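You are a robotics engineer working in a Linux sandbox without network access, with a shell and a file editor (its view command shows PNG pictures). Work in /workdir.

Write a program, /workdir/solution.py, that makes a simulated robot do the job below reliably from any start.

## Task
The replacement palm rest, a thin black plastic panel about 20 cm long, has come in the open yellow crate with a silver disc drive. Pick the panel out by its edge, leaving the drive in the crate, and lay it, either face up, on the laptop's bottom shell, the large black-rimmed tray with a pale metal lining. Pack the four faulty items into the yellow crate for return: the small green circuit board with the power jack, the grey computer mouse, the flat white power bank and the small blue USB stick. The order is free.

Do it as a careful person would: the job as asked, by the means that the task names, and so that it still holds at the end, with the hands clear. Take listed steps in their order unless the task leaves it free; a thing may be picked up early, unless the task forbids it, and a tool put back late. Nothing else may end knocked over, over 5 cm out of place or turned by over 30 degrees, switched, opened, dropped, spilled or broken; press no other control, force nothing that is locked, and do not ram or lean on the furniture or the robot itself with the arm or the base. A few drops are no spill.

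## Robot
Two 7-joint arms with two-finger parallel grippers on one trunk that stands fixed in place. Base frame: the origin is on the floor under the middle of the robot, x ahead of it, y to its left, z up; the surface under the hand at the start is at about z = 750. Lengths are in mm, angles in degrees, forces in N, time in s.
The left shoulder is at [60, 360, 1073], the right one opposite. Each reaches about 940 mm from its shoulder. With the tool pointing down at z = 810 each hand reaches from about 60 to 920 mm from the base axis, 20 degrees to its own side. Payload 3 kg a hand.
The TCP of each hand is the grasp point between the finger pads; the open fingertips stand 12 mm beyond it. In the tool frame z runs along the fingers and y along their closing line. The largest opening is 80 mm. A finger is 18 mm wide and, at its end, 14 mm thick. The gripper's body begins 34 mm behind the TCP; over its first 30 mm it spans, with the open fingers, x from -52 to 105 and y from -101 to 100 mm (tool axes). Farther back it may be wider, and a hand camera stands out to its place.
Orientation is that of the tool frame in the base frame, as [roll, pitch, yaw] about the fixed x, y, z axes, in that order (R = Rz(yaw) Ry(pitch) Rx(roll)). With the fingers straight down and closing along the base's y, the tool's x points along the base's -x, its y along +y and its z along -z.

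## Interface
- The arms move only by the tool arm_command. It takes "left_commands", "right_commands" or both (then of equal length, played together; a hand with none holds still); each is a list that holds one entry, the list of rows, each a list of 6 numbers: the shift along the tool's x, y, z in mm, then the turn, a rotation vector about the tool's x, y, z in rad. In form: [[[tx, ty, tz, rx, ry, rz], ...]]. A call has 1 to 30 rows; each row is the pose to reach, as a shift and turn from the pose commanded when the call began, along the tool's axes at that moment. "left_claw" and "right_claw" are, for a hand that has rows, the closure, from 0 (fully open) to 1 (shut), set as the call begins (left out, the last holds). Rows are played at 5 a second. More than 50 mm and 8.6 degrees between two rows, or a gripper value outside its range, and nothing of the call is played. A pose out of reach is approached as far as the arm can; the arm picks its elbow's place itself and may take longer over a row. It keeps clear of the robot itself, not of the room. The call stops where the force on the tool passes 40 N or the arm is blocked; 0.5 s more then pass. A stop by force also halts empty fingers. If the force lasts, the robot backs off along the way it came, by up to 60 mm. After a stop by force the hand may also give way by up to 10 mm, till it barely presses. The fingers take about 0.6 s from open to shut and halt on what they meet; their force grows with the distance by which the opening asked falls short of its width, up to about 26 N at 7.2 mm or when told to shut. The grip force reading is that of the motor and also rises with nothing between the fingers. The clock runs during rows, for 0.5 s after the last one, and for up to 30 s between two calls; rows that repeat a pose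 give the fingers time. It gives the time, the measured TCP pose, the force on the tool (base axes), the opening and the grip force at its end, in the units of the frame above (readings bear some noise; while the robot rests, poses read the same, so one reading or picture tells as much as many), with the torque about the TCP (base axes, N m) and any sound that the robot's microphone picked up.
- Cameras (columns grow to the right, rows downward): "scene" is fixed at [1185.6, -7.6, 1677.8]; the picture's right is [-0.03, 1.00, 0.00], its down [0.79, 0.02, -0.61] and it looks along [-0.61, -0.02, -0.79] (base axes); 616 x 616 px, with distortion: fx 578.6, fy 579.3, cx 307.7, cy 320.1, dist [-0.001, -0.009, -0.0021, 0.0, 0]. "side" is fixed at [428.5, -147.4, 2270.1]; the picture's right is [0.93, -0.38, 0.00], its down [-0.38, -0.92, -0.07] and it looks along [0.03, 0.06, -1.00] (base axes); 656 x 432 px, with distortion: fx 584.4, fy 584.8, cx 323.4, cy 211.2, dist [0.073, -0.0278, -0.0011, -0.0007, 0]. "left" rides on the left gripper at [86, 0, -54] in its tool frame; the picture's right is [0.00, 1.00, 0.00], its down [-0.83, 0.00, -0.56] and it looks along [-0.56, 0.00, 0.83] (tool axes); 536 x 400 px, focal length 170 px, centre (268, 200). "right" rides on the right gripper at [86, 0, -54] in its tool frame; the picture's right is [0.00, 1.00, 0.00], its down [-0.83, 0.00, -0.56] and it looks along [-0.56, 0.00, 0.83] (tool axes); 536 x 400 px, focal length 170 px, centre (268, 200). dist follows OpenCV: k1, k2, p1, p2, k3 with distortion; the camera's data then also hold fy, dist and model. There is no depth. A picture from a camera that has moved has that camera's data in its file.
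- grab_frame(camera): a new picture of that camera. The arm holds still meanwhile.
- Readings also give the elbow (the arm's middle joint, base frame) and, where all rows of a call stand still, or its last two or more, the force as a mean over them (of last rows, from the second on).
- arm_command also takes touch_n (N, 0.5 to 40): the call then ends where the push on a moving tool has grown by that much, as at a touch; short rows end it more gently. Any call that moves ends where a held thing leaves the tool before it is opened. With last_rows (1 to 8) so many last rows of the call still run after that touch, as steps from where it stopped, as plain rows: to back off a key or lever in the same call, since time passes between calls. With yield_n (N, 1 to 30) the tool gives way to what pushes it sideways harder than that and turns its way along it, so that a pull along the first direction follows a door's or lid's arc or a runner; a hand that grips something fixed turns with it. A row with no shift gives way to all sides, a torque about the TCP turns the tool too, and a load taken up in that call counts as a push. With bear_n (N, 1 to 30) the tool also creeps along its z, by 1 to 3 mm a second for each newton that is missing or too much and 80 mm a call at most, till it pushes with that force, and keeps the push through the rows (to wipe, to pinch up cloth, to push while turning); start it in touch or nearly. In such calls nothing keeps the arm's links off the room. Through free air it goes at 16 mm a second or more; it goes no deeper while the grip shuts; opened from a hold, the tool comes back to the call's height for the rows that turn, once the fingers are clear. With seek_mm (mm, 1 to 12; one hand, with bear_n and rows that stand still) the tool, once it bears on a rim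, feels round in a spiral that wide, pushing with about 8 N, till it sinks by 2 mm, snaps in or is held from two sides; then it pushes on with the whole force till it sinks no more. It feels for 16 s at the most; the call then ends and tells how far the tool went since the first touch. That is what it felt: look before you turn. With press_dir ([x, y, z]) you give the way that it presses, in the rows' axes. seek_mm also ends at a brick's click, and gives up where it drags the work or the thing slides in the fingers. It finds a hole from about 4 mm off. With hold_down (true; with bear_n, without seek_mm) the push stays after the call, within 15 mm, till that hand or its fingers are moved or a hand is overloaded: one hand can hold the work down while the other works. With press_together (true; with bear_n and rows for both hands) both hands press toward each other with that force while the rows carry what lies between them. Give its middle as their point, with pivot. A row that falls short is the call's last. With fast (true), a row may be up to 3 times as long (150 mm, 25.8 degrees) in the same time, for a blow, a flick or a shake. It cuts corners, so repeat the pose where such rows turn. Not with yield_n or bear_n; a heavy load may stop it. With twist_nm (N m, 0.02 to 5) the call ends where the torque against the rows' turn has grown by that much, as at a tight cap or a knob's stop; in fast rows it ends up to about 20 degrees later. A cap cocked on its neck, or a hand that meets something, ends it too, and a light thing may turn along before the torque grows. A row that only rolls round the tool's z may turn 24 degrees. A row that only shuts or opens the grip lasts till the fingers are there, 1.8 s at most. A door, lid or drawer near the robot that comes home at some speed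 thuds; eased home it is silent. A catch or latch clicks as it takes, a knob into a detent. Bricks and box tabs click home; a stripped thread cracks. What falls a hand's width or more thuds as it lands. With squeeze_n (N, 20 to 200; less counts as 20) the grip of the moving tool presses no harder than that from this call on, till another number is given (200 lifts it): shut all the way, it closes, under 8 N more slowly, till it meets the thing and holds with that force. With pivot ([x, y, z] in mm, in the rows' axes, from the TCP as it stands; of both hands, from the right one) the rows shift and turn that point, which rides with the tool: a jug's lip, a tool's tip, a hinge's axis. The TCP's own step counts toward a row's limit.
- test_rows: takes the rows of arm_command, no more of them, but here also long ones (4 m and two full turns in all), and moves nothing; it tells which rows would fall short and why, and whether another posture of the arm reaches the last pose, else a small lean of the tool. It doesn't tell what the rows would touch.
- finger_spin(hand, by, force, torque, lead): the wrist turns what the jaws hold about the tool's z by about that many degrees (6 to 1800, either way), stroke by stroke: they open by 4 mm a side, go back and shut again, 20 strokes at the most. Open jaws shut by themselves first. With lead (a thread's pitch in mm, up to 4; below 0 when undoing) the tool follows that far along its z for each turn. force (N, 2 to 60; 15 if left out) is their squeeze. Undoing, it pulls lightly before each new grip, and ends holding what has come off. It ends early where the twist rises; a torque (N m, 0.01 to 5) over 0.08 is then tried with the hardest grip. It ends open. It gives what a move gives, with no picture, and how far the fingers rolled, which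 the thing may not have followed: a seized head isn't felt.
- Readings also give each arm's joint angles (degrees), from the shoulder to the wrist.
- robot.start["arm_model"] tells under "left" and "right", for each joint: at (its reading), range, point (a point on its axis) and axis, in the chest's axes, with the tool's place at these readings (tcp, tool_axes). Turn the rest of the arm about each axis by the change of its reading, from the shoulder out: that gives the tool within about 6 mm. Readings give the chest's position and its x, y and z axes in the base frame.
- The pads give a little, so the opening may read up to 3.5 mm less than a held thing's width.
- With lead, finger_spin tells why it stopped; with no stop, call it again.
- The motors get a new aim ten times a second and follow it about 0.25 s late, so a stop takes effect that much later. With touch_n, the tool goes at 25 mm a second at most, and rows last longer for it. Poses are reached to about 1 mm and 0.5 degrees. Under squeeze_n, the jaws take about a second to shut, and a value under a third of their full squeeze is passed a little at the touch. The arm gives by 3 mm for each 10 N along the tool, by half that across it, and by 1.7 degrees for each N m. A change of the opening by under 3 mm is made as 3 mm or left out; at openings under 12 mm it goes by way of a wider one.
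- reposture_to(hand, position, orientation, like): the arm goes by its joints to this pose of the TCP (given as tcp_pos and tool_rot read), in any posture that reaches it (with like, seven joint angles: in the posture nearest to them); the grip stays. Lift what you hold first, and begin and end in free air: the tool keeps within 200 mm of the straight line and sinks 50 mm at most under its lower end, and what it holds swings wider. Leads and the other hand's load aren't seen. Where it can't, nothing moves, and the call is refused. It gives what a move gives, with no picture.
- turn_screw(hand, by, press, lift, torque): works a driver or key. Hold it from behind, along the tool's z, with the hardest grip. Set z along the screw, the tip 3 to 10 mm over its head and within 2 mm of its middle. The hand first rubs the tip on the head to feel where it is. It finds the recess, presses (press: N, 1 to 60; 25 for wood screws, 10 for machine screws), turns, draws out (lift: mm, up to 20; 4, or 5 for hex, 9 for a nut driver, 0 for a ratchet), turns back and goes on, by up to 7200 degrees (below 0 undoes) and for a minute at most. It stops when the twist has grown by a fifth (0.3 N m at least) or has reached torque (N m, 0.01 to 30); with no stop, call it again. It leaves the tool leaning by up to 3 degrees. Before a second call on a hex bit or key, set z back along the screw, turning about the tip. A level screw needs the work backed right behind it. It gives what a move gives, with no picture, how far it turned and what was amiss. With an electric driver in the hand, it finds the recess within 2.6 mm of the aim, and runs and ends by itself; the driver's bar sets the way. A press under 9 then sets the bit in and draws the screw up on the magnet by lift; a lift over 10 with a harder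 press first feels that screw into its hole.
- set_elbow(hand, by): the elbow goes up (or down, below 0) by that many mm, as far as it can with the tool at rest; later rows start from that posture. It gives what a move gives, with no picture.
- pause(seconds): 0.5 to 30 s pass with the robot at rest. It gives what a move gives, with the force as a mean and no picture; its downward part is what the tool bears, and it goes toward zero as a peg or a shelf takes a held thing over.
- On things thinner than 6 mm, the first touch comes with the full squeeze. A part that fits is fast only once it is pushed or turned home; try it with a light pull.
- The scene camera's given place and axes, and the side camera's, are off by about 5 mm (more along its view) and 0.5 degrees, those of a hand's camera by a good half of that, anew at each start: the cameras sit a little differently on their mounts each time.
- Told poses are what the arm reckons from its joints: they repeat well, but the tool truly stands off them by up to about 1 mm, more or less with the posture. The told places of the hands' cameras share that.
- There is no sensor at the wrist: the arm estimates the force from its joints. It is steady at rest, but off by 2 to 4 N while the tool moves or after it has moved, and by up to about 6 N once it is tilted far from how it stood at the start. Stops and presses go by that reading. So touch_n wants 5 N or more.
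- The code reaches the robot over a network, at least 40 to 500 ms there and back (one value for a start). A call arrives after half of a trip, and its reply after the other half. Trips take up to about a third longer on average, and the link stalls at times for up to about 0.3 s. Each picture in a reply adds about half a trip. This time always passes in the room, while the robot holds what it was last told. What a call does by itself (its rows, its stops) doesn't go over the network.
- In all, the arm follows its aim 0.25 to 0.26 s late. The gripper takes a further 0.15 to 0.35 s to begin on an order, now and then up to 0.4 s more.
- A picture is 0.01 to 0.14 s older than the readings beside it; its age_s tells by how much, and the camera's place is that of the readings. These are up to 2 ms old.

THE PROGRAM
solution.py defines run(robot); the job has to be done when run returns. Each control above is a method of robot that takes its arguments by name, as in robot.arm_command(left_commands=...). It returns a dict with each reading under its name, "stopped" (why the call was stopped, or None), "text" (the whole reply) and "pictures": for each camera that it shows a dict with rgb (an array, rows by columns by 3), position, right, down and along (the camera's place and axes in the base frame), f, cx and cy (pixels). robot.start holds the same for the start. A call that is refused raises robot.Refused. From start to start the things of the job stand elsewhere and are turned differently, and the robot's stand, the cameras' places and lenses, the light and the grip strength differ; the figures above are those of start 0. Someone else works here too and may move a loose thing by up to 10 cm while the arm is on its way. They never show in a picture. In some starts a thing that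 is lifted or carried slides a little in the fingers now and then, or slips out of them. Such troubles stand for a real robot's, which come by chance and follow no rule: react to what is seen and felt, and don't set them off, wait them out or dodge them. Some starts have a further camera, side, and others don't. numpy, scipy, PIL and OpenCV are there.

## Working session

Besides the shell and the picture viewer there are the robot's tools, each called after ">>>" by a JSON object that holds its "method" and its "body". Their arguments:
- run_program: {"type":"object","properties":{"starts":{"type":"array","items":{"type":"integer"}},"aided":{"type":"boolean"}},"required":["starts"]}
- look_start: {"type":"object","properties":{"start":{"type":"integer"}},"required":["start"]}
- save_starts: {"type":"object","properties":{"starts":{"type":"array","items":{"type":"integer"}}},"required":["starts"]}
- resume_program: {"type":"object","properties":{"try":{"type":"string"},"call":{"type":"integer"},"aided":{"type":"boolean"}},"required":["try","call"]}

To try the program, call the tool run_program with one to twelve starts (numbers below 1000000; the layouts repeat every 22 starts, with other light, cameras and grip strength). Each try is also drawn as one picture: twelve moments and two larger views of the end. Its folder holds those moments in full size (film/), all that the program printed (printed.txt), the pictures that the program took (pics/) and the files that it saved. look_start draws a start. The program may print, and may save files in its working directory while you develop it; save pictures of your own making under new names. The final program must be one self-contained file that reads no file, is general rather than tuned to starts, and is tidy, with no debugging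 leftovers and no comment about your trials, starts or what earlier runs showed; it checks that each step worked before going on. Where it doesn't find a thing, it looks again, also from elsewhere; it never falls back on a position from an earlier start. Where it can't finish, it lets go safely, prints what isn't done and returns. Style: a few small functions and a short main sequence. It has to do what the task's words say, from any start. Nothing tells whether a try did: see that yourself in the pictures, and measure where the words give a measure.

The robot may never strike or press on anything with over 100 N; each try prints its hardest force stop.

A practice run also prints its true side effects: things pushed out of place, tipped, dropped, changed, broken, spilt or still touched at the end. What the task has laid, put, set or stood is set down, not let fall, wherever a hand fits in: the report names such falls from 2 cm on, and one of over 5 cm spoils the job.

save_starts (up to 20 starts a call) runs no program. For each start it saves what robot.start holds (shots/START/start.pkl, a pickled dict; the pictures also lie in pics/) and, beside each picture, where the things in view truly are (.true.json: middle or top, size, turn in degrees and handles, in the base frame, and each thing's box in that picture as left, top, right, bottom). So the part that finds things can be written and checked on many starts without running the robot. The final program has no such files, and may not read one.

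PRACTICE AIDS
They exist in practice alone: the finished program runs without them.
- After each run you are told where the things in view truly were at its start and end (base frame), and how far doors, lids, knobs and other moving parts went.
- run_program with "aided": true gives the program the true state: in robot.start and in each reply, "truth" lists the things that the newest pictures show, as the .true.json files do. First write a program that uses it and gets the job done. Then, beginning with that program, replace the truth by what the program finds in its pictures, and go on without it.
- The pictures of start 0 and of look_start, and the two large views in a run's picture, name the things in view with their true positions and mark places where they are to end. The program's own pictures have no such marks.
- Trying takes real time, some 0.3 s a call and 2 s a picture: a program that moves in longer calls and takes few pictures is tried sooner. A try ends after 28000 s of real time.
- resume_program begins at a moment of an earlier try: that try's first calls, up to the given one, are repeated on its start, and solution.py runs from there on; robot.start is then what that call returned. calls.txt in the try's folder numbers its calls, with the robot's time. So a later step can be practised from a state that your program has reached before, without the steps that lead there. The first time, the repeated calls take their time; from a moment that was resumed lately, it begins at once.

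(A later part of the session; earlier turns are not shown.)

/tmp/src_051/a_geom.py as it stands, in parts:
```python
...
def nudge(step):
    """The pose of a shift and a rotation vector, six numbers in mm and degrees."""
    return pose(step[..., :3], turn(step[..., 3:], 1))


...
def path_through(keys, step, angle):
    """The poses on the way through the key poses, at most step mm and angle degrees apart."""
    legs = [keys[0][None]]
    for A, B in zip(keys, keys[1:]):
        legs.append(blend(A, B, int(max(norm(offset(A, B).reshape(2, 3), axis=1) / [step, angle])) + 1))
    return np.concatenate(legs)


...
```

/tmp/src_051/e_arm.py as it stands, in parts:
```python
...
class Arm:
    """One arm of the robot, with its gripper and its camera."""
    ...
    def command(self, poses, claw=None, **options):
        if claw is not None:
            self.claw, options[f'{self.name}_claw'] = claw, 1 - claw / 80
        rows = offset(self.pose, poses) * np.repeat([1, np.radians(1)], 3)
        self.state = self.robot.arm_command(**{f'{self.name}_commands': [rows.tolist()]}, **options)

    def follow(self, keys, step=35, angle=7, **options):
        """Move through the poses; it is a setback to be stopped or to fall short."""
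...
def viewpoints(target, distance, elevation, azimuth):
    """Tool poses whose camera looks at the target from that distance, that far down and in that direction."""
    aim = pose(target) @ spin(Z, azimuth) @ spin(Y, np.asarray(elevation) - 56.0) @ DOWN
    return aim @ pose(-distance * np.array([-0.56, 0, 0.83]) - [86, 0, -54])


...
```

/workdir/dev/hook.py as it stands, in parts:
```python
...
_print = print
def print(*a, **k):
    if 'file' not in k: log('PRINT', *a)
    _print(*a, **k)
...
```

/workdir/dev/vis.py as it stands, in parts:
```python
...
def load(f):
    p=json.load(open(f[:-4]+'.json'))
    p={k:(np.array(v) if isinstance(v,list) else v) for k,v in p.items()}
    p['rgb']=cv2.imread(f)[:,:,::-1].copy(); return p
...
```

>>> {"method": "run_program", "body": {"starts": [44,46,47,48,50,52,53,57,58,61,62,65], "aided": true}}

```text
start 44: the program ran to its end; ended at 109 s after 45 calls; force stops 0; side effects: palm rest is still touched; picture: runs/057_start44/film.png
truly, at the start (base frame, mm): palm rest middle [460.0, -50.0, 881.0], turned 180.0 degrees; laptop bottom shell middle [831.0, -17.0, 775.0], turned 90.0 degrees; power bank middle [554.0, 332.0, 758.0], turned -73.0 degrees; parts bin middle [524.0, -16.0, 812.0], turned -130.0 degrees; power jack board middle [392.0, 188.0, 757.0], turned 86.0 degrees; computer mouse middle [456.0, -447.0, 769.0], turned -24.0 degrees; usb stick middle [561.0, 195.0, 754.0], turned 17.0 degrees; disc drive tray middle [452.0, -69.0, 889.0], slid to 0.0 (shut 0.0, open 95.0); disc drive middle [456.0, -58.0, 890.0], turned -173.0 degrees; soldering iron cord middle [832.0, -277.0, 777.0]; tweezers leg middle [652.0, 253.0, 754.0], turned to -0.0 degrees (shut 0.0, open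 6.0); tweezers middle [658.0, 256.0, 754.0], turned 90.0 degrees; soldering iron plug middle [715.0, -470.0, 807.0], turned 90.0 degrees; steel parts dish middle [730.0, 300.0, 759.0], turned 86.0 degrees; laptop display middle [846.0, -31.0, 758.0], turned 90.0 degrees; display hinge rail middle [891.0, -215.0, 754.0], turned 177.0 degrees
truly, at the end (base frame, mm): palm rest middle [474.0, -42.0, 1009.0], turned 137.0 degrees; laptop bottom shell middle [831.0, -17.0, 775.0], turned 90.0 degrees; power bank middle [554.0, 332.0, 758.0], turned -73.0 degrees; parts bin middle [533.0, -9.0, 812.0], turned -130.0 degrees; power jack board middle [392.0, 188.0, 757.0], turned 86.0 degrees; computer mouse middle [456.0, -447.0, 769.0], turned -24.0 degrees; usb stick middle [561.0, 195.0, 754.0], turned 17.0 degrees; disc drive tray middle [517.0, -4.0, 759.0], slid to 0.0 (shut 0.0, open 95.0); disc drive middle [527.0, 1.0, 760.0], turned 140.0 degrees
truly, parts that move: disc drive tray slides from 0 (shut) to 95 (open) mm: 0 at the start, 0 to 0 on the way, 0 at the end; tweezers leg turns from 0 (shut) to 6 (open) degrees: -0 at the start, -0 to -0 on the way, -0 at the end; bit case lid turns from 0 (shut) to 180 (open) degrees: 180 at the start, 180 to 180 on the way, 180 at the end; disc drive eject button slides from 0 (shut) to 2 (open) mm: -0 at the start, -0 to -0 on the way, -0 at the end; bench socket switch turns from -14 (shut) to 14 (open) degrees: -14 at the start, -14 to -14 on the way, -14 at the end
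edge 1 right [ 30.  -90.3]

start 46: the program ran to its end; ended at 108 s after 43 calls; force stops 0; side effects: palm rest is still touched; picture: runs/057_start46/film.png
truly, at the start (base frame, mm): palm rest middle [360.0, -50.0, 881.0], turned 180.0 degrees; laptop bottom shell middle [731.0, -17.0, 775.0], turned 90.0 degrees; power bank middle [434.0, 476.0, 757.0], turned 99.0 degrees; parts bin middle [394.0, -112.0, 812.0], turned 118.0 degrees; power jack board middle [326.0, 148.0, 757.0], turned -44.0 degrees; computer mouse middle [465.0, -319.0, 769.0], turned 131.0 degrees; usb stick middle [514.0, 115.0, 754.0], turned -148.0 degrees; disc drive tray middle [352.0, -69.0, 889.0], slid to 0.0 (shut 0.0, open 95.0); disc drive middle [356.0, -58.0, 890.0], turned -173.0 degrees; tweezers leg middle [552.0, 253.0, 754.0], turned to -0.0 degrees (shut 0.0, open 6.0); tweezers middle [558.0, 256.0, 754.0], turned 90.0 degrees; steel parts dish middle [630.0, 300.0, 759.0], turned 86.0 degrees; small plastic cup middle [600.0, 480.0, 772.0], turned 90.0 degrees; modem card middle [778.0, 265.0, 754.0], turned 78.0 degrees; laptop speaker middle [783.0, 224.0, 756.0], turned 105.0 degrees; foam swab middle [618.0, 534.0, 753.0], turned 1.0 degrees
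truly, at the end (base frame, mm): palm rest middle [370.0, -68.0, 1002.0], turned -152.0 degrees; laptop bottom shell middle [731.0, -17.0, 775.0], turned 90.0 degrees; power bank middle [434.0, 476.0, 757.0], turned 99.0 degrees; parts bin middle [396.0, -115.0, 812.0], turned 118.0 degrees; power jack board middle [326.0, 148.0, 757.0], turned -44.0 degrees; computer mouse middle [465.0, -319.0, 769.0], turned 131.0 degrees; usb stick middle [514.0, 115.0, 754.0], turned -148.0 degrees; disc drive middle [394.0, -109.0, 760.0], turned -152.0 degrees; disc drive tray middle [398.0, -126.0, 759.0], slid to 6.4 (shut 0.0, open 95.0)
truly, parts that move: disc drive tray slides from 0 (shut) to 95 (open) mm: 0 at the start, 0 to 6.4 on the way, 6.4 at the end; tweezers leg turns from 0 (shut) to 6 (open) degrees: -0 at the start, -0 to -0 on the way, -0 at the end; bit case lid turns from 0 (shut) to 180 (open) degrees: 180 at the start, 180 to 180 on the way, 180 at the end; bench socket switch turns from -14 (shut) to 14 (open) degrees: -14 at the start, -14 to -14 on the way, -14 at the end
edge 3 left [30.  90.3]

start 47: the program ran to its end; ended at 107 s after 43 calls; force stops 0; side effects: palm rest is still touched; picture: runs/057_start47/film.png
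truly, at the start (base frame, mm): palm rest middle [460.0, 50.0, 881.0], turned -180.0 degrees; laptop bottom shell middle [831.0, 83.0, 775.0], turned 90.0 degrees; power bank middle [485.0, 436.0, 758.0], turned 167.0 degrees; parts bin middle [518.0, -41.0, 812.0], turned -4.0 degrees; power jack board middle [637.0, 182.0, 757.0], turned -179.0 degrees; computer mouse middle [478.0, -305.0, 769.0], turned 118.0 degrees; usb stick middle [602.0, 253.0, 754.0], turned -142.0 degrees; disc drive eject button middle [477.0, -23.0, 890.0], slid to -0.0 (shut 0.0, open 2.0); disc drive tray middle [452.0, 31.0, 889.0], slid to 0.0 (shut 0.0, open 95.0); disc drive middle [456.0, 42.0, 890.0], turned -173.0 degrees; soldering iron plug middle [715.0, -370.0, 807.0], turned 90.0 degrees; soldering iron cord middle [832.0, -177.0, 777.0]; tweezers leg middle [652.0, 353.0, 754.0], turned to -0.0 degrees (shut 0.0, open 6.0); tweezers middle [658.0, 356.0, 754.0], turned 90.0 degrees; steel parts dish middle [730.0, 400.0, 759.0], turned 86.0 degrees; small plastic cup middle [700.0, 580.0, 772.0], turned 90.0 degrees
truly, at the end (base frame, mm): palm rest middle [566.0, -46.0, 989.0], turned 176.0 degrees; laptop bottom shell middle [831.0, 83.0, 775.0], turned 90.0 degrees; power bank middle [485.0, 436.0, 758.0], turned 167.0 degrees; parts bin middle [511.0, -41.0, 812.0], turned -5.0 degrees; power jack board middle [637.0, 182.0, 757.0], turned -179.0 degrees; computer mouse middle [478.0, -305.0, 769.0], turned 118.0 degrees; usb stick middle [602.0, 253.0, 754.0], turned -142.0 degrees; disc drive middle [507.0, -55.0, 760.0], turned 175.0 degrees; disc drive tray middle [501.0, -65.0, 759.0], slid to 0.0 (shut 0.0, open 95.0); laptop display middle [846.0,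 69.0, 758.0], turned 90.0 degrees; soldering iron cord middle [832.0, -177.0, 777.0]; tweezers middle [658.0, 356.0, 754.0], turned 90.0 degrees; tweezers leg middle [652.0, 353.0, 754.0], turned to -0.0 degrees (shut 0.0, open 6.0)
truly, parts that move: disc drive eject button slides from 0 (shut) to 2 (open) mm: -0 at the start, -0 to -0 on the way, -0 at the end; disc drive tray slides from 0 (shut) to 95 (open) mm: 0 at the start, 0 to 0 on the way, 0 at the end; tweezers leg turns from 0 (shut) to 6 (open) degrees: -0 at the start, -0 to -0 on the way, -0 at the end; bench socket switch turns from -14 (shut) to 14 (open) degrees: -14 at the start, -14 to -14 on the way, -14 at the end; bit case lid turns from 0 (shut) to 180 (open) degrees: 180 at the start, 180 to 180 on the way, 180 at the end
edge 2 left [77.5 90. ]

start 48: the program ran to its end; ended at 128 s after 45 calls; force stops 0; side effects: palm rest is still touched; picture: runs/057_start48/film.png
truly, at the start (base frame, mm): palm rest middle [360.0, -50.0, 881.0], turned 180.0 degrees; laptop bottom shell middle [731.0, -17.0, 775.0], turned 90.0 degrees; power bank middle [305.0, 483.0, 757.0], turned 167.0 degrees; parts bin middle [440.0, -77.0, 812.0], turned -163.0 degrees; power jack board middle [407.0, 142.0, 757.0], turned 132.0 degrees; computer mouse middle [375.0, -288.0, 769.0], turned -5.0 degrees; usb stick middle [352.0, 243.0, 754.0], turned -1.0 degrees; tweezers leg middle [552.0, 253.0, 754.0], turned to -0.0 degrees (shut 0.0, open 6.0); tweezers middle [558.0, 256.0, 754.0], turned 90.0 degrees; steel parts dish middle [630.0, 300.0, 759.0], turned 86.0 degrees; disc drive middle [356.0, -58.0, 890.0], turned -173.0 degrees; disc drive tray middle [352.0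, -69.0, 889.0], slid to 0.0 (shut 0.0, open 95.0); small plastic cup middle [600.0, 480.0, 772.0], turned 90.0 degrees; soldering iron cord middle [732.0, -277.0, 777.0]; foam swab middle [618.0, 534.0, 753.0], turned 1.0 degrees; modem card middle [778.0, 265.0, 754.0], turned 78.0 degrees
truly, at the end (base frame, mm): palm rest middle [484.0, -44.0, 1002.0], turned 107.0 degrees; laptop bottom shell middle [731.0, -17.0, 775.0], turned 90.0 degrees; power bank middle [305.0, 483.0, 757.0], turned 167.0 degrees; parts bin middle [435.0, -77.0, 812.0], turned -162.0 degrees; power jack board middle [407.0, 142.0, 757.0], turned 132.0 degrees; computer mouse middle [375.0, -288.0, 769.0], turned -5.0 degrees; usb stick middle [352.0, 243.0, 754.0], turned -1.0 degrees; disc drive middle [432.0, -63.0, 760.0], turned 108.0 degrees; disc drive tray middle [420.0, -61.0, 759.0], slid to 0.0 (shut 0.0, open 95.0); laptop display middle [746.0, -31.0, 758.0], turned 90.0 degrees; tweezers middle [558.0, 256.0, 754.0], turned 90.0 degrees; tweezers leg middle [552.0, 253.0, 754.0], turned to -0.0 degrees (shut 0.0, open 6.0)
truly, parts that move: tweezers leg turns from 0 (shut) to 6 (open) degrees: -0 at the start, -0 to -0 on the way, -0 at the end; disc drive tray slides from 0 (shut) to 95 (open) mm: 0 at the start, 0 to 0 on the way, 0 at the end; bit case lid turns from 0 (shut) to 180 (open) degrees: 180 at the start, 180 to 180 on the way, 180 at the end; bench socket switch turns from -14 (shut) to 14 (open) degrees: -14 at the start, -14 to -14 on the way, -14 at the end
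edge 3 left [ 0.  90.3]

start 50: the program ran to its end; ended at 101 s after 44 calls; force stops 0; side effects: palm rest is still touched; picture: runs/057_start50/film.png
truly, at the start (base frame, mm): palm rest middle [410.0, 0.0, 881.0], turned -180.0 degrees; laptop bottom shell middle [781.0, 33.0, 775.0], turned 90.0 degrees; power bank middle [541.0, 528.0, 758.0], turned -171.0 degrees; parts bin middle [454.0, 16.0, 812.0], turned -99.0 degrees; power jack board middle [387.0, 185.0, 757.0], turned 10.0 degrees; computer mouse middle [405.0, -365.0, 769.0], turned 15.0 degrees; usb stick middle [529.0, 174.0, 754.0], turned 112.0 degrees; tweezers leg middle [602.0, 303.0, 754.0], turned to -0.0 degrees (shut 0.0, open 6.0); tweezers middle [608.0, 306.0, 754.0], turned 90.0 degrees; soldering iron cord middle [782.0, -227.0, 777.0]; soldering iron plug middle [665.0, -420.0, 807.0], turned 90.0 degrees; disc drive tray middle [402.0, -19.0, 889.0], slid to 0.0 (shut 0.0, open 95.0); disc drive middle [406.0, -8.0, 890.0], turned -173.0 degrees; steel parts dish middle [680.0, 350.0, 759.0], turned 86.0 degrees; small plastic cup middle [650.0, 530.0, 772.0], turned 90.0 degrees; display hinge rail middle [841.0, -165.0, 754.0], turned 177.0 degrees
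truly, at the end (base frame, mm): palm rest middle [429.0, -32.0, 1009.0], turned 168.0 degrees; laptop bottom shell middle [781.0, 33.0, 775.0], turned 90.0 degrees; power bank middle [541.0, 528.0, 758.0], turned -171.0 degrees; parts bin middle [458.0, 26.0, 812.0], turned -99.0 degrees; power jack board middle [387.0, 185.0, 757.0], turned 10.0 degrees; computer mouse middle [405.0, -365.0, 769.0], turned 15.0 degrees; usb stick middle [529.0, 174.0, 754.0], turned 112.0 degrees; disc drive tray middle [446.0, 20.0, 759.0], slid to 0.0 (shut 0.0, open 95.0); disc drive middle [453.0, 30.0, 760.0], turned 171.0 degrees
truly, parts that move: tweezers leg turns from 0 (shut) to 6 (open) degrees: -0 at the start, -0 to -0 on the way, -0 at the end; disc drive tray slides from 0 (shut) to 95 (open) mm: 0 at the start, 0 to 0 on the way, 0 at the end; bit case lid turns from 0 (shut) to 180 (open) degrees: 180 at the start, 180 to 180 on the way, 180 at the end; bench socket switch turns from -14 (shut) to 14 (open) degrees: -14 at the start, -14 to -14 on the way, -14 at the end; disc drive eject button slides from 0 (shut) to 2 (open) mm: -0 at the start, -0 to -0 on the way, -0 at the end
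edge 1 right [ -0.  -90.3]

start 52: the program ran to its end; ended at 99 s after 43 calls; force stops 0; side effects: palm rest is still touched; picture: runs/057_start52/film.png
truly, at the start (base frame, mm): palm rest middle [360.0, -50.0, 881.0], turned -180.0 degrees; laptop bottom shell middle [731.0, -17.0, 775.0], turned 90.0 degrees; power bank middle [468.0, 434.0, 758.0], turned -91.0 degrees; parts bin middle [400.0, -120.0, 812.0], turned 43.0 degrees; power jack board middle [387.0, 208.0, 757.0], turned 31.0 degrees; computer mouse middle [457.0, -330.0, 769.0], turned -86.0 degrees; usb stick middle [320.0, 95.0, 754.0], turned -139.0 degrees; soldering iron cord middle [732.0, -277.0, 777.0]; soldering iron plug middle [615.0, -470.0, 807.0], turned 90.0 degrees; display hinge rail middle [791.0, -215.0, 754.0], turned 177.0 degrees; disc drive middle [356.0, -58.0, 890.0], turned -173.0 degrees; disc drive tray middle [352.0, -69.0, 889.0], slid to 0.0 (shut 0.0, open 95.0); laptop display middle [746.0, -31.0, 758.0], turned 90.0 degrees; card reader board middle [862.0, -273.0, 751.0], turned 90.0 degrees; steel parts dish middle [630.0, 300.0, 759.0], turned 86.0 degrees; tweezers leg middle [552.0, 253.0, 754.0], turned to -0.0 degrees (shut 0.0, open 6.0)
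truly, at the end (base frame, mm): palm rest middle [434.0, -89.0, 988.0], turned -138.0 degrees; laptop bottom shell middle [731.0, -17.0, 775.0], turned 90.0 degrees; power bank middle [468.0, 434.0, 758.0], turned -91.0 degrees; parts bin middle [396.0, -124.0, 812.0], turned 42.0 degrees; power jack board middle [387.0, 208.0, 757.0], turned 31.0 degrees; computer mouse middle [457.0, -330.0, 769.0], turned -86.0 degrees; usb stick middle [320.0, 95.0, 754.0], turned -139.0 degrees; disc drive middle [405.0, -137.0, 760.0], turned -138.0 degrees; disc drive tray middle [409.0, -148.0, 759.0], slid to 0.0 (shut 0.0, open 95.0); tweezers middle [558.0, 256.0, 754.0], turned 90.0 degrees; tweezers leg middle [552.0, 253.0, 754.0], turned to -0.0 degrees (shut 0.0, open 6.0)
truly, parts that move: disc drive tray slides from 0 (shut) to 95 (open) mm: 0 at the start, 0 to 0 on the way, 0 at the end; tweezers leg turns from 0 (shut) to 6 (open) degrees: -0 at the start, -0 to -0 on the way, -0 at the end; bit case lid turns from 0 (shut) to 180 (open) degrees: 180 at the start, 180 to 180 on the way, 180 at the end; bench socket switch turns from -14 (shut) to 14 (open) degrees: -14 at the start, -14 to -14 on the way, -14 at the end
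edge 2 left [77.5 75. ]

start 53: the program ran to its end; ended at 115 s after 43 calls; force stops 0; side effects: palm rest is still touched; picture: runs/057_start53/film.png
truly, at the start (base frame, mm): palm rest middle [460.0, -50.0, 881.0], turned -180.0 degrees; laptop bottom shell middle [831.0, -17.0, 775.0], turned 90.0 degrees; power bank middle [441.0, 454.0, 757.0], turned -85.0 degrees; parts bin middle [445.0, -106.0, 812.0], turned -177.0 degrees; power jack board middle [398.0, 216.0, 757.0], turned -152.0 degrees; computer mouse middle [436.0, -336.0, 769.0], turned 24.0 degrees; usb stick middle [486.0, 163.0, 754.0], turned 20.0 degrees; disc drive tray middle [452.0, -69.0, 889.0], slid to 0.0 (shut 0.0, open 95.0); disc drive middle [456.0, -58.0, 890.0], turned -173.0 degrees; tweezers leg middle [652.0, 253.0, 754.0], turned to -0.0 degrees (shut 0.0, open 6.0); tweezers middle [658.0, 256.0, 754.0], turned 90.0 degrees; steel parts dish middle [730.0, 300.0, 759.0], turned 86.0 degrees; small plastic cup middle [700.0, 480.0, 772.0], turned 90.0 degrees
truly, at the end (base frame, mm): palm rest middle [492.0, -103.0, 989.0], turned -179.0 degrees; laptop bottom shell middle [831.0, -17.0, 775.0], turned 90.0 degrees; power bank middle [441.0, 454.0, 757.0], turned -85.0 degrees; parts bin middle [440.0, -106.0, 812.0], turned -177.0 degrees; power jack board middle [398.0, 216.0, 757.0], turned -152.0 degrees; computer mouse middle [436.0, -336.0, 769.0], turned 24.0 degrees; usb stick middle [486.0, 163.0, 754.0], turned 20.0 degrees; disc drive middle [439.0, -120.0, 760.0], turned -177.0 degrees; disc drive tray middle [434.0, -131.0, 759.0], slid to 0.0 (shut 0.0, open 95.0)
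truly, parts that move: disc drive tray slides from 0 (shut) to 95 (open) mm: 0 at the start, 0 to 0 on the way, 0 at the end; tweezers leg turns from 0 (shut) to 6 (open) degrees: -0 at the start, -0 to -0 on the way, -0 at the end; bit case lid turns from 0 (shut) to 180 (open) degrees: 180 at the start, 180 to 180 on the way, 180 at the end; disc drive eject button slides from 0 (shut) to 2 (open) mm: -0 at the start, -0 to -0 on the way, -0 at the end
edge 2 left [77.5 45. ]

start 57: the program ran to its end; ended at 101 s after 45 calls; force stops 0; side effects: palm rest is still touched; picture: runs/057_start57/film.png
truly, at the start (base frame, mm): palm rest middle [360.0, -50.0, 881.0], turned -180.0 degrees; laptop bottom shell middle [731.0, -17.0, 775.0], turned 90.0 degrees; power bank middle [442.0, 369.0, 758.0], turned 77.0 degrees; parts bin middle [380.0, -6.0, 812.0], turned 118.0 degrees; power jack board middle [305.0, 261.0, 757.0], turned -90.0 degrees; computer mouse middle [413.0, -518.0, 769.0], turned -95.0 degrees; usb stick middle [484.0, 212.0, 754.0], turned 171.0 degrees; disc drive eject button middle [377.0, -123.0, 890.0], slid to -0.0 (shut 0.0, open 2.0); disc drive tray middle [352.0, -69.0, 889.0], slid to 0.0 (shut 0.0, open 95.0); disc drive middle [356.0, -58.0, 890.0], turned -173.0 degrees; tweezers leg middle [552.0, 253.0, 754.0], turned to -0.0 degrees (shut 0.0, open 6.0); tweezers middle [558.0, 256.0, 754.0], turned 90.0 degrees; steel parts dish middle [630.0, 300.0, 759.0], turned 86.0 degrees; small plastic cup middle [600.0, 480.0, 772.0], turned 90.0 degrees; modem card middle [778.0, 265.0, 754.0], turned 78.0 degrees; laptop speaker middle [783.0, 224.0, 756.0], turned 105.0 degrees
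truly, at the end (base frame, mm): palm rest middle [386.0, -61.0, 1007.0], turned -155.0 degrees; laptop bottom shell middle [731.0, -17.0, 775.0], turned 90.0 degrees; power bank middle [442.0, 369.0, 758.0], turned 77.0 degrees; parts bin middle [378.0, 3.0, 812.0], turned 119.0 degrees; power jack board middle [305.0, 261.0, 757.0], turned -90.0 degrees; computer mouse middle [413.0, -518.0, 769.0], turned -95.0 degrees; usb stick middle [484.0, 212.0, 754.0], turned 171.0 degrees; disc drive tray middle [369.0, -10.0, 759.0], slid to 0.0 (shut 0.0, open 95.0); disc drive middle [368.0, 1.0, 760.0], turned -151.0 degrees
truly, parts that move: disc drive eject button slides from 0 (shut) to 2 (open) mm: -0 at the start, -0 to -0 on the way, -0 at the end; disc drive tray slides from 0 (shut) to 95 (open) mm: 0 at the start, 0 to 0 on the way, 0 at the end; tweezers leg turns from 0 (shut) to 6 (open) degrees: -0 at the start, -0 to -0 on the way, -0 at the end; bit case lid turns from 0 (shut) to 180 (open) degrees: 180 at the start, 180 to 180 on the way, 180 at the end; bench socket switch turns from -14 (shut) to 14 (open) degrees: -14 at the start, -14 to -14 on the way, -14 at the end
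edge 1 right [ 45.  -90.3]

start 58: the program ran to its end; ended at 126 s after 44 calls; force stops 0; side effects: palm rest is still touched; picture: runs/057_start58/film.png
truly, at the start (base frame, mm): palm rest middle [410.0, 0.0, 881.0], turned 180.0 degrees; laptop bottom shell middle [781.0, 33.0, 775.0], turned 90.0 degrees; power bank middle [448.0, 549.0, 757.0], turned 44.0 degrees; parts bin middle [446.0, -38.0, 812.0], turned 124.0 degrees; power jack board middle [536.0, 293.0, 757.0], turned -14.0 degrees; computer mouse middle [380.0, -364.0, 769.0], turned -21.0 degrees; usb stick middle [461.0, 204.0, 754.0], turned 92.0 degrees; disc drive tray middle [402.0, -19.0, 889.0], slid to 0.0 (shut 0.0, open 95.0); disc drive middle [406.0, -8.0, 890.0], turned -173.0 degrees; small plastic cup middle [650.0, 530.0, 772.0], turned 90.0 degrees; tweezers leg middle [602.0, 303.0, 754.0], turned to -0.0 degrees (shut 0.0, open 6.0); tweezers middle [608.0, 306.0, 754.0], turned 90.0 degrees; steel parts dish middle [680.0, 350.0, 759.0], turned 86.0 degrees; foam swab middle [668.0, 584.0, 753.0], turned 1.0 degrees; multimeter dial middle [719.0, 650.0, 783.0], turned to 0.0 degrees (shut 0.0, open 120.0); multimeter middle [712.0, 650.0, 770.0], turned 90.0 degrees
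truly, at the end (base frame, mm): palm rest middle [418.0, 4.0, 1001.0], turned -146.0 degrees; laptop bottom shell middle [781.0, 33.0, 775.0], turned 90.0 degrees; power bank middle [448.0, 549.0, 757.0], turned 44.0 degrees; parts bin middle [449.0, -43.0, 812.0], turned 123.0 degrees; power jack board middle [536.0, 293.0, 757.0], turned -14.0 degrees; computer mouse middle [380.0, -364.0, 769.0], turned -21.0 degrees; usb stick middle [461.0, 204.0, 754.0], turned 92.0 degrees; disc drive middle [448.0, -41.0, 760.0], turned -147.0 degrees; disc drive tray middle [450.0, -52.0, 759.0], slid to 0.0 (shut 0.0, open 95.0)
truly, parts that move: disc drive tray slides from 0 (shut) to 95 (open) mm: 0 at the start, 0 to 0 on the way, 0 at the end; tweezers leg turns from 0 (shut) to 6 (open) degrees: -0 at the start, -0 to -0 on the way, -0 at the end; multimeter dial turns from 0 (shut) to 120 (open) degrees: 0 at the start, 0 to 0 on the way, 0 at the end; bit case lid turns from 0 (shut) to 180 (open) degrees: 180 at the start, 180 to 180 on the way, 180 at the end; bench socket switch turns from -14 (shut) to 14 (open) degrees: -14 at the start, -14 to -14 on the way, -14 at the end
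edge 3 left [-15.   90.3]

start 61: the program ran to its end; ended at 114 s after 44 calls; force stops 0; side effects: palm rest is still touched; picture: runs/057_start61/film.png
truly, at the start (base frame, mm): palm rest middle [360.0, -100.0, 881.0], turned -180.0 degrees; laptop bottom shell middle [731.0, -67.0, 775.0], turned 90.0 degrees; power bank middle [421.0, 464.0, 757.0], turned 20.0 degrees; parts bin middle [381.0, -57.0, 812.0], turned 26.0 degrees; power jack board middle [416.0, 149.0, 757.0], turned 172.0 degrees; computer mouse middle [357.0, -383.0, 769.0], turned -110.0 degrees; usb stick middle [323.0, 130.0, 754.0], turned 40.0 degrees; small plastic cup middle [600.0, 430.0, 772.0], turned 90.0 degrees; steel parts dish middle [630.0, 250.0, 759.0], turned 86.0 degrees; tweezers leg middle [552.0, 203.0, 754.0], turned to -0.0 degrees (shut 0.0, open 6.0); tweezers middle [558.0, 206.0, 754.0], turned 90.0 degrees; foam swab middle [618.0, 484.0, 753.0], turned 1.0 degrees; disc drive middle [356.0, -108.0, 890.0], turned -173.0 degrees; disc drive tray middle [352.0, -119.0, 889.0], slid to 0.0 (shut 0.0, open 95.0); multimeter dial middle [669.0, 550.0, 783.0], turned to 0.0 degrees (shut 0.0, open 120.0); soldering iron cord middle [732.0, -327.0, 777.0]
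truly, at the end (base frame, mm): palm rest middle [422.0, -36.0, 989.0], turned -149.0 degrees; laptop bottom shell middle [731.0, -67.0, 775.0], turned 90.0 degrees; power bank middle [421.0, 464.0, 757.0], turned 20.0 degrees; parts bin middle [375.0, -60.0, 812.0], turned 25.0 degrees; power jack board middle [416.0, 149.0, 757.0], turned 172.0 degrees; computer mouse middle [357.0, -383.0, 769.0], turned -110.0 degrees; usb stick middle [323.0, 130.0, 754.0], turned 40.0 degrees; disc drive tray middle [377.0, -81.0, 759.0], slid to 0.0 (shut 0.0, open 95.0); disc drive middle [377.0, -69.0, 760.0], turned -155.0 degrees; laptop display middle [746.0, -81.0, 758.0], turned 90.0 degrees; soldering iron cord middle [732.0, -327.0, 777.0]; tweezers middle [558.0, 206.0, 754.0], turned 90.0 degrees; tweezers leg middle [552.0, 203.0, 754.0], turned to -0.0 degrees (shut 0.0, open 6.0)
truly, parts that move: tweezers leg turns from 0 (shut) to 6 (open) degrees: -0 at the start, -0 to -0 on the way, -0 at the end; disc drive tray slides from 0 (shut) to 95 (open) mm: 0 at the start, 0 to 0 on the way, 0 at the end; multimeter dial turns from 0 (shut) to 120 (open) degrees: 0 at the start, 0 to 0 on the way, 0 at the end; bit case lid turns from 0 (shut) to 180 (open) degrees: 180 at the start, 180 to 180 on the way, 180 at the end; bench socket switch turns from -14 (shut) to 14 (open) degrees: -14 at the start, -14 to -14 on the way, -14 at the end
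edge 2 right [ 77.5 -90. ]

start 62: the program ran to its end; ended at 100 s after 45 calls; force stops 0; side effects: palm rest is still touched; picture: runs/057_start62/film.png
truly, at the start (base frame, mm): palm rest middle [410.0, -50.0, 881.0], turned 180.0 degrees; laptop bottom shell middle [781.0, -17.0, 775.0], turned 90.0 degrees; power bank middle [541.0, 380.0, 758.0], turned -89.0 degrees; parts bin middle [475.0, -33.0, 812.0], turned 62.0 degrees; power jack board middle [360.0, 170.0, 757.0], turned 66.0 degrees; computer mouse middle [472.0, -254.0, 769.0], turned -68.0 degrees; usb stick middle [459.0, 185.0, 754.0], turned -81.0 degrees; disc drive eject button middle [427.0, -123.0, 890.0], slid to -0.0 (shut 0.0, open 2.0); disc drive tray middle [402.0, -69.0, 889.0], slid to 0.0 (shut 0.0, open 95.0); disc drive middle [406.0, -58.0, 890.0], turned -173.0 degrees; tweezers leg middle [602.0, 253.0, 754.0], turned to -0.0 degrees (shut 0.0, open 6.0); tweezers middle [608.0, 256.0, 754.0], turned 90.0 degrees; soldering iron plug middle [665.0, -470.0, 807.0], turned 90.0 degrees; soldering iron cord middle [782.0, -277.0, 777.0]; steel parts dish middle [680.0, 300.0, 759.0], turned 86.0 degrees; small plastic cup middle [650.0, 480.0, 772.0], turned 90.0 degrees
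truly, at the end (base frame, mm): palm rest middle [434.0, -71.0, 1007.0], turned 150.0 degrees; laptop bottom shell middle [781.0, -17.0, 775.0], turned 90.0 degrees; power bank middle [541.0, 380.0, 758.0], turned -89.0 degrees; parts bin middle [481.0, -25.0, 812.0], turned 63.0 degrees; power jack board middle [360.0, 170.0, 757.0], turned 66.0 degrees; computer mouse middle [472.0, -254.0, 769.0], turned -68.0 degrees; usb stick middle [459.0, 185.0, 754.0], turned -81.0 degrees; disc drive tray middle [468.0, -26.0, 759.0], slid to 0.0 (shut 0.0, open 95.0); disc drive middle [477.0, -19.0, 760.0], turned 153.0 degrees
truly, parts that move: disc drive eject button slides from 0 (shut) to 2 (open) mm: -0 at the start, -0 to -0 on the way, -0 at the end; disc drive tray slides from 0 (shut) to 95 (open) mm: 0 at the start, 0 to 0 on the way, 0 at the end; tweezers leg turns from 0 (shut) to 6 (open) degrees: -0 at the start, -0 to -0 on the way, -0 at the end; bench socket switch turns from -14 (shut) to 14 (open) degrees: -14 at the start, -14 to -14 on the way, -14 at the end
edge 1 right [-75.  -90.3]

start 65: the program ran to its end; ended at 111 s after 43 calls; force stops 0; side effects: palm rest is still touched; picture: runs/057_start65/film.png
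truly, at the start (base frame, mm): palm rest middle [360.0, -100.0, 881.0], turned -180.0 degrees; laptop bottom shell middle [731.0, -67.0, 775.0], turned 90.0 degrees; power bank middle [397.0, 459.0, 757.0], turned -165.0 degrees; parts bin middle [412.0, -129.0, 812.0], turned -88.0 degrees; power jack board middle [376.0, 294.0, 757.0], turned -54.0 degrees; computer mouse middle [374.0, -367.0, 769.0], turned 31.0 degrees; usb stick middle [505.0, 129.0, 754.0], turned 48.0 degrees; disc drive middle [356.0, -108.0, 890.0], turned -173.0 degrees; disc drive tray middle [352.0, -119.0, 889.0], slid to 0.0 (shut 0.0, open 95.0); tweezers leg middle [552.0, 203.0, 754.0], turned to -0.0 degrees (shut 0.0, open 6.0); tweezers middle [558.0, 206.0, 754.0], turned 90.0 degrees; soldering iron cord middle [732.0, -327.0, 777.0]; steel parts dish middle [630.0, 250.0, 759.0], turned 86.0 degrees; laptop display middle [746.0, -81.0, 758.0], turned 90.0 degrees; small plastic cup middle [600.0, 430.0, 772.0], turned 90.0 degrees; display hinge rail middle [791.0, -265.0, 754.0], turned 177.0 degrees
truly, at the end (base frame, mm): palm rest middle [412.0, -77.0, 1001.0], turned -179.0 degrees; laptop bottom shell middle [731.0, -67.0, 775.0], turned 90.0 degrees; power bank middle [397.0, 459.0, 757.0], turned -165.0 degrees; parts bin middle [412.0, -133.0, 812.0], turned -88.0 degrees; power jack board middle [376.0, 294.0, 757.0], turned -54.0 degrees; computer mouse middle [374.0, -367.0, 769.0], turned 31.0 degrees; usb stick middle [505.0, 129.0, 754.0], turned 48.0 degrees; disc drive middle [416.0, -128.0, 760.0], turned -178.0 degrees; disc drive tray middle [411.0, -138.0, 759.0], slid to 0.0 (shut 0.0, open 95.0); tweezers middle [558.0, 206.0, 754.0], turned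 90.0 degrees; tweezers leg middle [552.0, 203.0, 754.0], turned to -0.0 degrees (shut 0.0, open 6.0)
truly, parts that move: disc drive tray slides from 0 (shut) to 95 (open) mm: 0 at the start, 0 to 0 on the way, 0 at the end; tweezers leg turns from 0 (shut) to 6 (open) degrees: -0 at the start, -0 to -0 on the way, -0 at the end; multimeter dial turns from 0 (shut) to 120 (open) degrees: 0 at the start, 0 to 0 on the way, 0 at the end; bit case lid turns from 0 (shut) to 180 (open) degrees: 180 at the start, 180 to 180 on the way, 180 at the end; bench socket switch turns from -14 (shut) to 14 (open) degrees: -14 at the start, -14 to -14 on the way, -14 at the end
edge 3 left [ 0.  90.3]
```

```bash
cd /workdir; tail -22 runs/057_start46/log.txt | cut -c1-220; python3 - <<'E'
import pickle
C=pickle.load(open('/workdir/runs/057_start46/calls.pkl','rb'))
for i,(n,k) in enumerate(C[-5:],len(C)-4): print(i,n,{a:(len(b[0]) if 'commands' in a else b) for a,b in k.items()})
E
```

```text
  78.6  117 #35       arm l 2 [ 401.3   -9.1 1119.3] [180.  -0.  85.] w 80.0 F [-0.8, 0.6, -1.9] q [  0 -14  44 122  10  68 -55]  
  82.4  120 #36       arm l 16 [ 410.2   73.5 1120.2] [-90.  -0. 150.] w 80.0 F [2.1, -3.5, -3.3] q [-10  -2  21 136  77 104 -46]  
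  84.8  121 #37       arm l 6 [ 410.3   73.5 1120.1] [-90.  -0. 150.] w 31.9 F [2.2, -3.4, -3.3] q [-10  -2  21 136  77 104 -46]  
  86.9  123 #38       arm l 7 [408.6  73.2 909.7] [-90.   0. 150.] w 31.9 F [2.4, -2.2, -2.3] q [ -9  29  22 132  68  88 -67]  
  90.3  124 #39       arm l 10 [390.2  38.7 879.5] [-90.  -0. 150.] w 31.9 F [2.1, -1.3, -3.4] q [ -6  33  24 132  71  83 -70]  
  92.8  127 #40       arm l 6 [390.3  38.8 879.6] [-90.   0. 150.] w 8.7 F [2.1, -1.3, -2.8] q [ -6  33  24 132  71  83 -70]  
  92.8  127 #40       INHAND palm rest [-18.3  -1.6  92. ] tilt 0
  97.8  134 #41       truth moved palm rest [360.0, -50.0, 881.0] -> [375.0, -78.0, 883.0] -152.0 12
  97.8  134 #41       truth moved disc drive [356.0, -58.0, 890.0] -> [376.0, -88.0, 890.0] -145.0 12
  97.8  134 #41       truth moved disc drive tray [352.0, -69.0, 889.0] -> [378.0, -99.0, 887.0] None None
  97.8  134 #41       arm l 22 [360.7  13.6 900.8] [-100.   -6.  178.] w 8.7 F [0.8, 0.1, -6.8] q [ -5  13  33 152 110  67 -71]  
 102.8  141 #42       truth moved palm rest [375.0, -78.0, 883.0] -> [390.0, -104.0, 849.0] -152.0 56
 102.8  141 #42       truth moved parts bin [394.0, -112.0, 812.0] -> [396.0, -116.0, 812.0] 118.0 0
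 102.8  141 #42       truth moved disc drive [376.0, -88.0, 890.0] -> [409.0, -135.0, 815.0] -152.0 54
 102.8  141 #42       truth moved disc drive tray [378.0, -99.0, 887.0] -> [408.0, -143.0, 802.0] None None
 102.8  141 #42       TRAY disc drive tray 4.0
 102.8  141 #42       arm l 22 [391.8 -44.2 921.5] [-141.  -24. -170.] w 8.7 F [1.0, -1.0, -3.7] q [  6   9  38 138  72  36  -1]  
 107.9  147 #43       truth moved disc drive [409.0, -135.0, 815.0] -> [394.0, -109.0, 760.0] -152.0 0
 107.9  147 #43       truth moved disc drive tray [408.0, -143.0, 802.0] -> [398.0, -126.0, 759.0] None None
 107.9  147 #43       TRAY disc drive tray 6.4
 107.9  147 #43       arm l 22 [ 388.4  -39.8 1089.6] [-169.  -29. -157.] w 8.7 F [2.3, -0.5, -3.4] q [  8  -5  31 123  36  70  50]  
 107.9  147 #43 take_panel (array([30. , 90.3]), array([-0.5, -0.9]))
39 arm_command {'left_commands': 10, 'touch_n': 6}
40 arm_command {'left_commands': 6, 'left_claw': 1.0}
41 arm_command {'left_commands': 22}
42 arm_command {'left_commands': 22}
43 arm_command {'left_commands': 22}
```

```bash
cd /workdir; cat > dev/mkrep.py <<'E'
import pickle,sys
C=pickle.load(open(f'/workdir/runs/{sys.argv[1]}/calls.pkl','rb'))
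n=int(sys.argv[2]); rows=C[n][1]['left_commands'][0]
open('/workdir/dev/x_rep.py','w').write('''
def _state(o):
    t = {x['name']: x for x in o['truth']}
    p, d, tr, c, b = (t.get(n) for n in ('palm rest', 'disc drive', 'disc drive tray', 'parts bin', 'disc drive eject button'))
    _print('P', p and (p['centre'], p['yaw'], p['tilt']), 'D', d and (d['centre'], d['yaw'], d['tilt'], d['foot_top_z'][0]), 'T', tr and (tr['handles'][0], tr['now']), 'C', c and (c['centre'][:2], c['yaw']), b and (b['centre'], b['now']))
ROWS = %r
def run(robot):
    _state(robot.start) if 'truth' in robot.start and robot.start['truth'] else 0
    o = robot.arm_command(left_commands=[ROWS[:%s]])
    _state(robot.grab_frame(camera='scene'))
'''%(rows,sys.argv[3]))
E
python3 dev/mkrep.py 057_start46 41 9; ./mk src/*.py dev/hook.py dev/x_rep.py
```

```text
(no output)
```

>>> {"method": "resume_program", "body": {"try": "057_start46", "call": 41, "aided": true}}

```text
start 46: the program ran to its end; ended at 101 s after 2 calls; force stops 0; side effects: palm rest is still touched; picture: runs/058_start46/film.png
truly, at the start (base frame, mm): palm rest middle [360.0, -50.0, 881.0], turned 180.0 degrees; laptop bottom shell middle [731.0, -17.0, 775.0], turned 90.0 degrees; power bank middle [434.0, 476.0, 757.0], turned 99.0 degrees; parts bin middle [394.0, -112.0, 812.0], turned 118.0 degrees; power jack board middle [326.0, 148.0, 757.0], turned -44.0 degrees; computer mouse middle [465.0, -319.0, 769.0], turned 131.0 degrees; usb stick middle [514.0, 115.0, 754.0], turned -148.0 degrees; disc drive tray middle [352.0, -69.0, 889.0], slid to 0.0 (shut 0.0, open 95.0); disc drive middle [356.0, -58.0, 890.0], turned -173.0 degrees; tweezers leg middle [552.0, 253.0, 754.0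], turned to -0.0 degrees (shut 0.0, open 6.0); tweezers middle [558.0, 256.0, 754.0], turned 90.0 degrees; steel parts dish middle [630.0, 300.0, 759.0], turned 86.0 degrees; small plastic cup middle [600.0, 480.0, 772.0], turned 90.0 degrees; modem card middle [778.0, 265.0, 754.0], turned 78.0 degrees; laptop speaker middle [783.0, 224.0, 756.0], turned 105.0 degrees; foam swab middle [618.0, 534.0, 753.0], turned 1.0 degrees
truly, at the end (base frame, mm): palm rest middle [380.0, -86.0, 871.0], turned -152.0 degrees; laptop bottom shell middle [731.0, -17.0, 775.0], turned 90.0 degrees; power bank middle [434.0, 476.0, 757.0], turned 99.0 degrees; parts bin middle [396.0, -115.0, 812.0], turned 118.0 degrees; power jack board middle [326.0, 148.0, 757.0], turned -44.0 degrees; computer mouse middle [465.0, -319.0, 769.0], turned 131.0 degrees; usb stick middle [514.0, 115.0, 754.0], turned -148.0 degrees; disc drive middle [401.0, -118.0, 858.0], turned -152.0 degrees; disc drive tray middle [403.0, -132.0, 849.0], slid to 5.8 (shut 0.0, open 95.0); tweezers middle [558.0, 256.0, 754.0], turned 90.0 degrees; tweezers leg middle [552.0, 253.0, 754.0], turned to -0.0 degrees (shut 0.0, open 6.0); laptop display middle [746.0, -31.0, 758.0], turned 90.0 degrees; steel parts dish middle [630.0, 300.0, 759.0], turned 86.0 degrees
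truly, parts that move: disc drive tray slides from 0 (shut) to 95 (open) mm: 0 at the start, 0 to 5.8 on the way, 5.8 at the end; tweezers leg turns from 0 (shut) to 6 (open) degrees: -0 at the start, -0 to -0 on the way, -0 at the end; bit case lid turns from 0 (shut) to 180 (open) degrees: 180 at the start, 180 to 180 on the way, 180 at the end; bench socket switch turns from -14 (shut) to 14 (open) degrees: -14 at the start, -14 to -14 on the way, -14 at the end
P ([375.0, -78.0, 883.0], -152.0, 12) D ([376.0, -88.0, 890.0], -145.0, 12, 869.0) T ([413.0, -141.0, 878.0], 0.0) C ([394.0, -112.0], 118.0) None
P ([380.0, -86.0, 871.0], -152.0, 31) D ([401.0, -118.0, 858.0], -152.0, 31, 820.0) T ([430.0, -173.0, 822.0], 5.8) C ([396.0, -115.0], 118.0) None
```

```bash
cd /workdir; cat >> dev/mkrep.py <<'E'
s=open('/workdir/dev/x_rep.py').read()
s=s.replace("    o = robot.arm_command","""    arms = [Arm(robot, 'left'), Arm(robot, 'right')]
    arms[1].follow([viewpoints(np.array([413, -141, 880.]), 200, 35, 110)])
    _state(robot.grab_frame(camera='right'))
    o = robot.arm_command""")
open('/workdir/dev/x_rep.py','w').write(s)
E
python3 dev/mkrep.py 057_start46 41 9; ./mk src/*.py dev/hook.py dev/x_rep.py
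```

```text
(no output)
```

>>> {"method": "resume_program", "body": {"try": "057_start46", "call": 41, "aided": true}}

```text
start 46: the program ran to its end; ended at 105 s after 4 calls; force stops 0; side effects: palm rest is still touched; picture: runs/059_start46/film.png
truly, at the start (base frame, mm): palm rest middle [360.0, -50.0, 881.0], turned 180.0 degrees; laptop bottom shell middle [731.0, -17.0, 775.0], turned 90.0 degrees; power bank middle [434.0, 476.0, 757.0], turned 99.0 degrees; parts bin middle [394.0, -112.0, 812.0], turned 118.0 degrees; power jack board middle [326.0, 148.0, 757.0], turned -44.0 degrees; computer mouse middle [465.0, -319.0, 769.0], turned 131.0 degrees; usb stick middle [514.0, 115.0, 754.0], turned -148.0 degrees; disc drive tray middle [352.0, -69.0, 889.0], slid to 0.0 (shut 0.0, open 95.0); disc drive middle [356.0, -58.0, 890.0], turned -173.0 degrees; tweezers leg middle [552.0, 253.0, 754.0], turned to -0.0 degrees (shut 0.0, open 6.0); tweezers middle [558.0, 256.0, 754.0], turned 90.0 degrees; steel parts dish middle [630.0, 300.0, 759.0], turned 86.0 degrees; small plastic cup middle [600.0, 480.0, 772.0], turned 90.0 degrees; modem card middle [778.0, 265.0, 754.0], turned 78.0 degrees; laptop speaker middle [783.0, 224.0, 756.0], turned 105.0 degrees; foam swab middle [618.0, 534.0, 753.0], turned 1.0 degrees
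truly, at the end (base frame, mm): palm rest middle [380.0, -85.0, 871.0], turned -152.0 degrees; laptop bottom shell middle [731.0, -17.0, 775.0], turned 90.0 degrees; power bank middle [434.0, 476.0, 757.0], turned 99.0 degrees; parts bin middle [395.0, -115.0, 812.0], turned 118.0 degrees; power jack board middle [326.0, 148.0, 757.0], turned -44.0 degrees; computer mouse middle [465.0, -319.0, 769.0], turned 131.0 degrees; usb stick middle [514.0, 115.0, 754.0], turned -148.0 degrees; disc drive middle [404.0, -122.0, 856.0], turned -152.0 degrees; disc drive tray middle [404.0, -131.0, 849.0], slid to 0.0 (shut 0.0, open 95.0); tweezers middle [558.0, 256.0, 754.0], turned 90.0 degrees; tweezers leg middle [552.0, 253.0, 754.0], turned to -0.0 degrees (shut 0.0, open 6.0); soldering iron cord middle [732.0, -277.0, 777.0]; soldering iron plug middle [615.0, -470.0, 807.0], turned 90.0 degrees; laptop display middle [746.0, -31.0, 758.0], turned 90.0 degrees; display hinge rail middle [790.0, -215.0, 754.0], turned 177.0 degrees; steel parts dish middle [630.0, 300.0, 759.0], turned 86.0 degrees
truly, parts that move: disc drive tray slides from 0 (shut) to 95 (open) mm: 0 at the start, 0 to 0 on the way, 0 at the end; tweezers leg turns from 0 (shut) to 6 (open) degrees: -0 at the start, -0 to -0 on the way, -0 at the end; disc drive eject button slides from 0 (shut) to 2 (open) mm: -0 at the start, -0 to -0 on the way, -0 at the end
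P ([375.0, -78.0, 883.0], -152.0, 12) D ([376.0, -88.0, 890.0], -145.0, 12, 869.0) T ([413.0, -141.0, 878.0], 0.0) C ([394.0, -112.0], 118.0) None
P ([375.0, -77.0, 883.0], -152.0, 12) D ([376.0, -88.0, 890.0], -145.0, 12, 869.0) T ([413.0, -141.0, 878.0], 0.0) C ([394.0, -112.0], 118.0) ([425.0, -134.0, 876.0], -0.0)
P ([380.0, -85.0, 871.0], -152.0, 31) D ([404.0, -122.0, 856.0], -152.0, 31, 818.0) T ([431.0, -172.0, 823.0], 0.0) C ([395.0, -115.0], 118.0) ([443.0, -167.0, 821.0], -0.0)
```

```bash
cd /workdir; cat > dev/x_slow.py <<'E'

def _state(o):
    t = {x['name']: x for x in o['truth']}
    p, d, tr, c, b = (t.get(n) for n in ('palm rest', 'disc drive', 'disc drive tray', 'parts bin', 'disc drive eject button'))
    _print('P', p and (p['centre'], p['yaw'], p['tilt']), 'D', d and (d['centre'], d['yaw'], d['tilt']), 'T', tr and (tr['now']), 'C', c and (c['centre'][:2], c['yaw']), b and (b['centre'], b['now']))
def run(robot):
    arms = [Arm(robot, 'left'), Arm(robot, 'right')]
    arms[1].follow([viewpoints(np.array([413, -141, 880.]), 200, 35, 110)])
    _state(robot.grab_frame(camera='right'))
    arm = arms[0]
    rows = np.array(ROWS) / np.repeat([1, np.radians(1)], 3)
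    path = path_through([arm.pose, *(arm.pose @ nudge(rows[:10]))], 13, 0.5)
    for i in range(0, len(path), 3):
        arm.command(path[i:i + 3]); _state(arm.state)
E
grep ^ROWS dev/x_rep.py >> dev/x_slow.py; ./mk src/*.py dev/hook.py dev/x_slow.py
```

```text
(no output)
```

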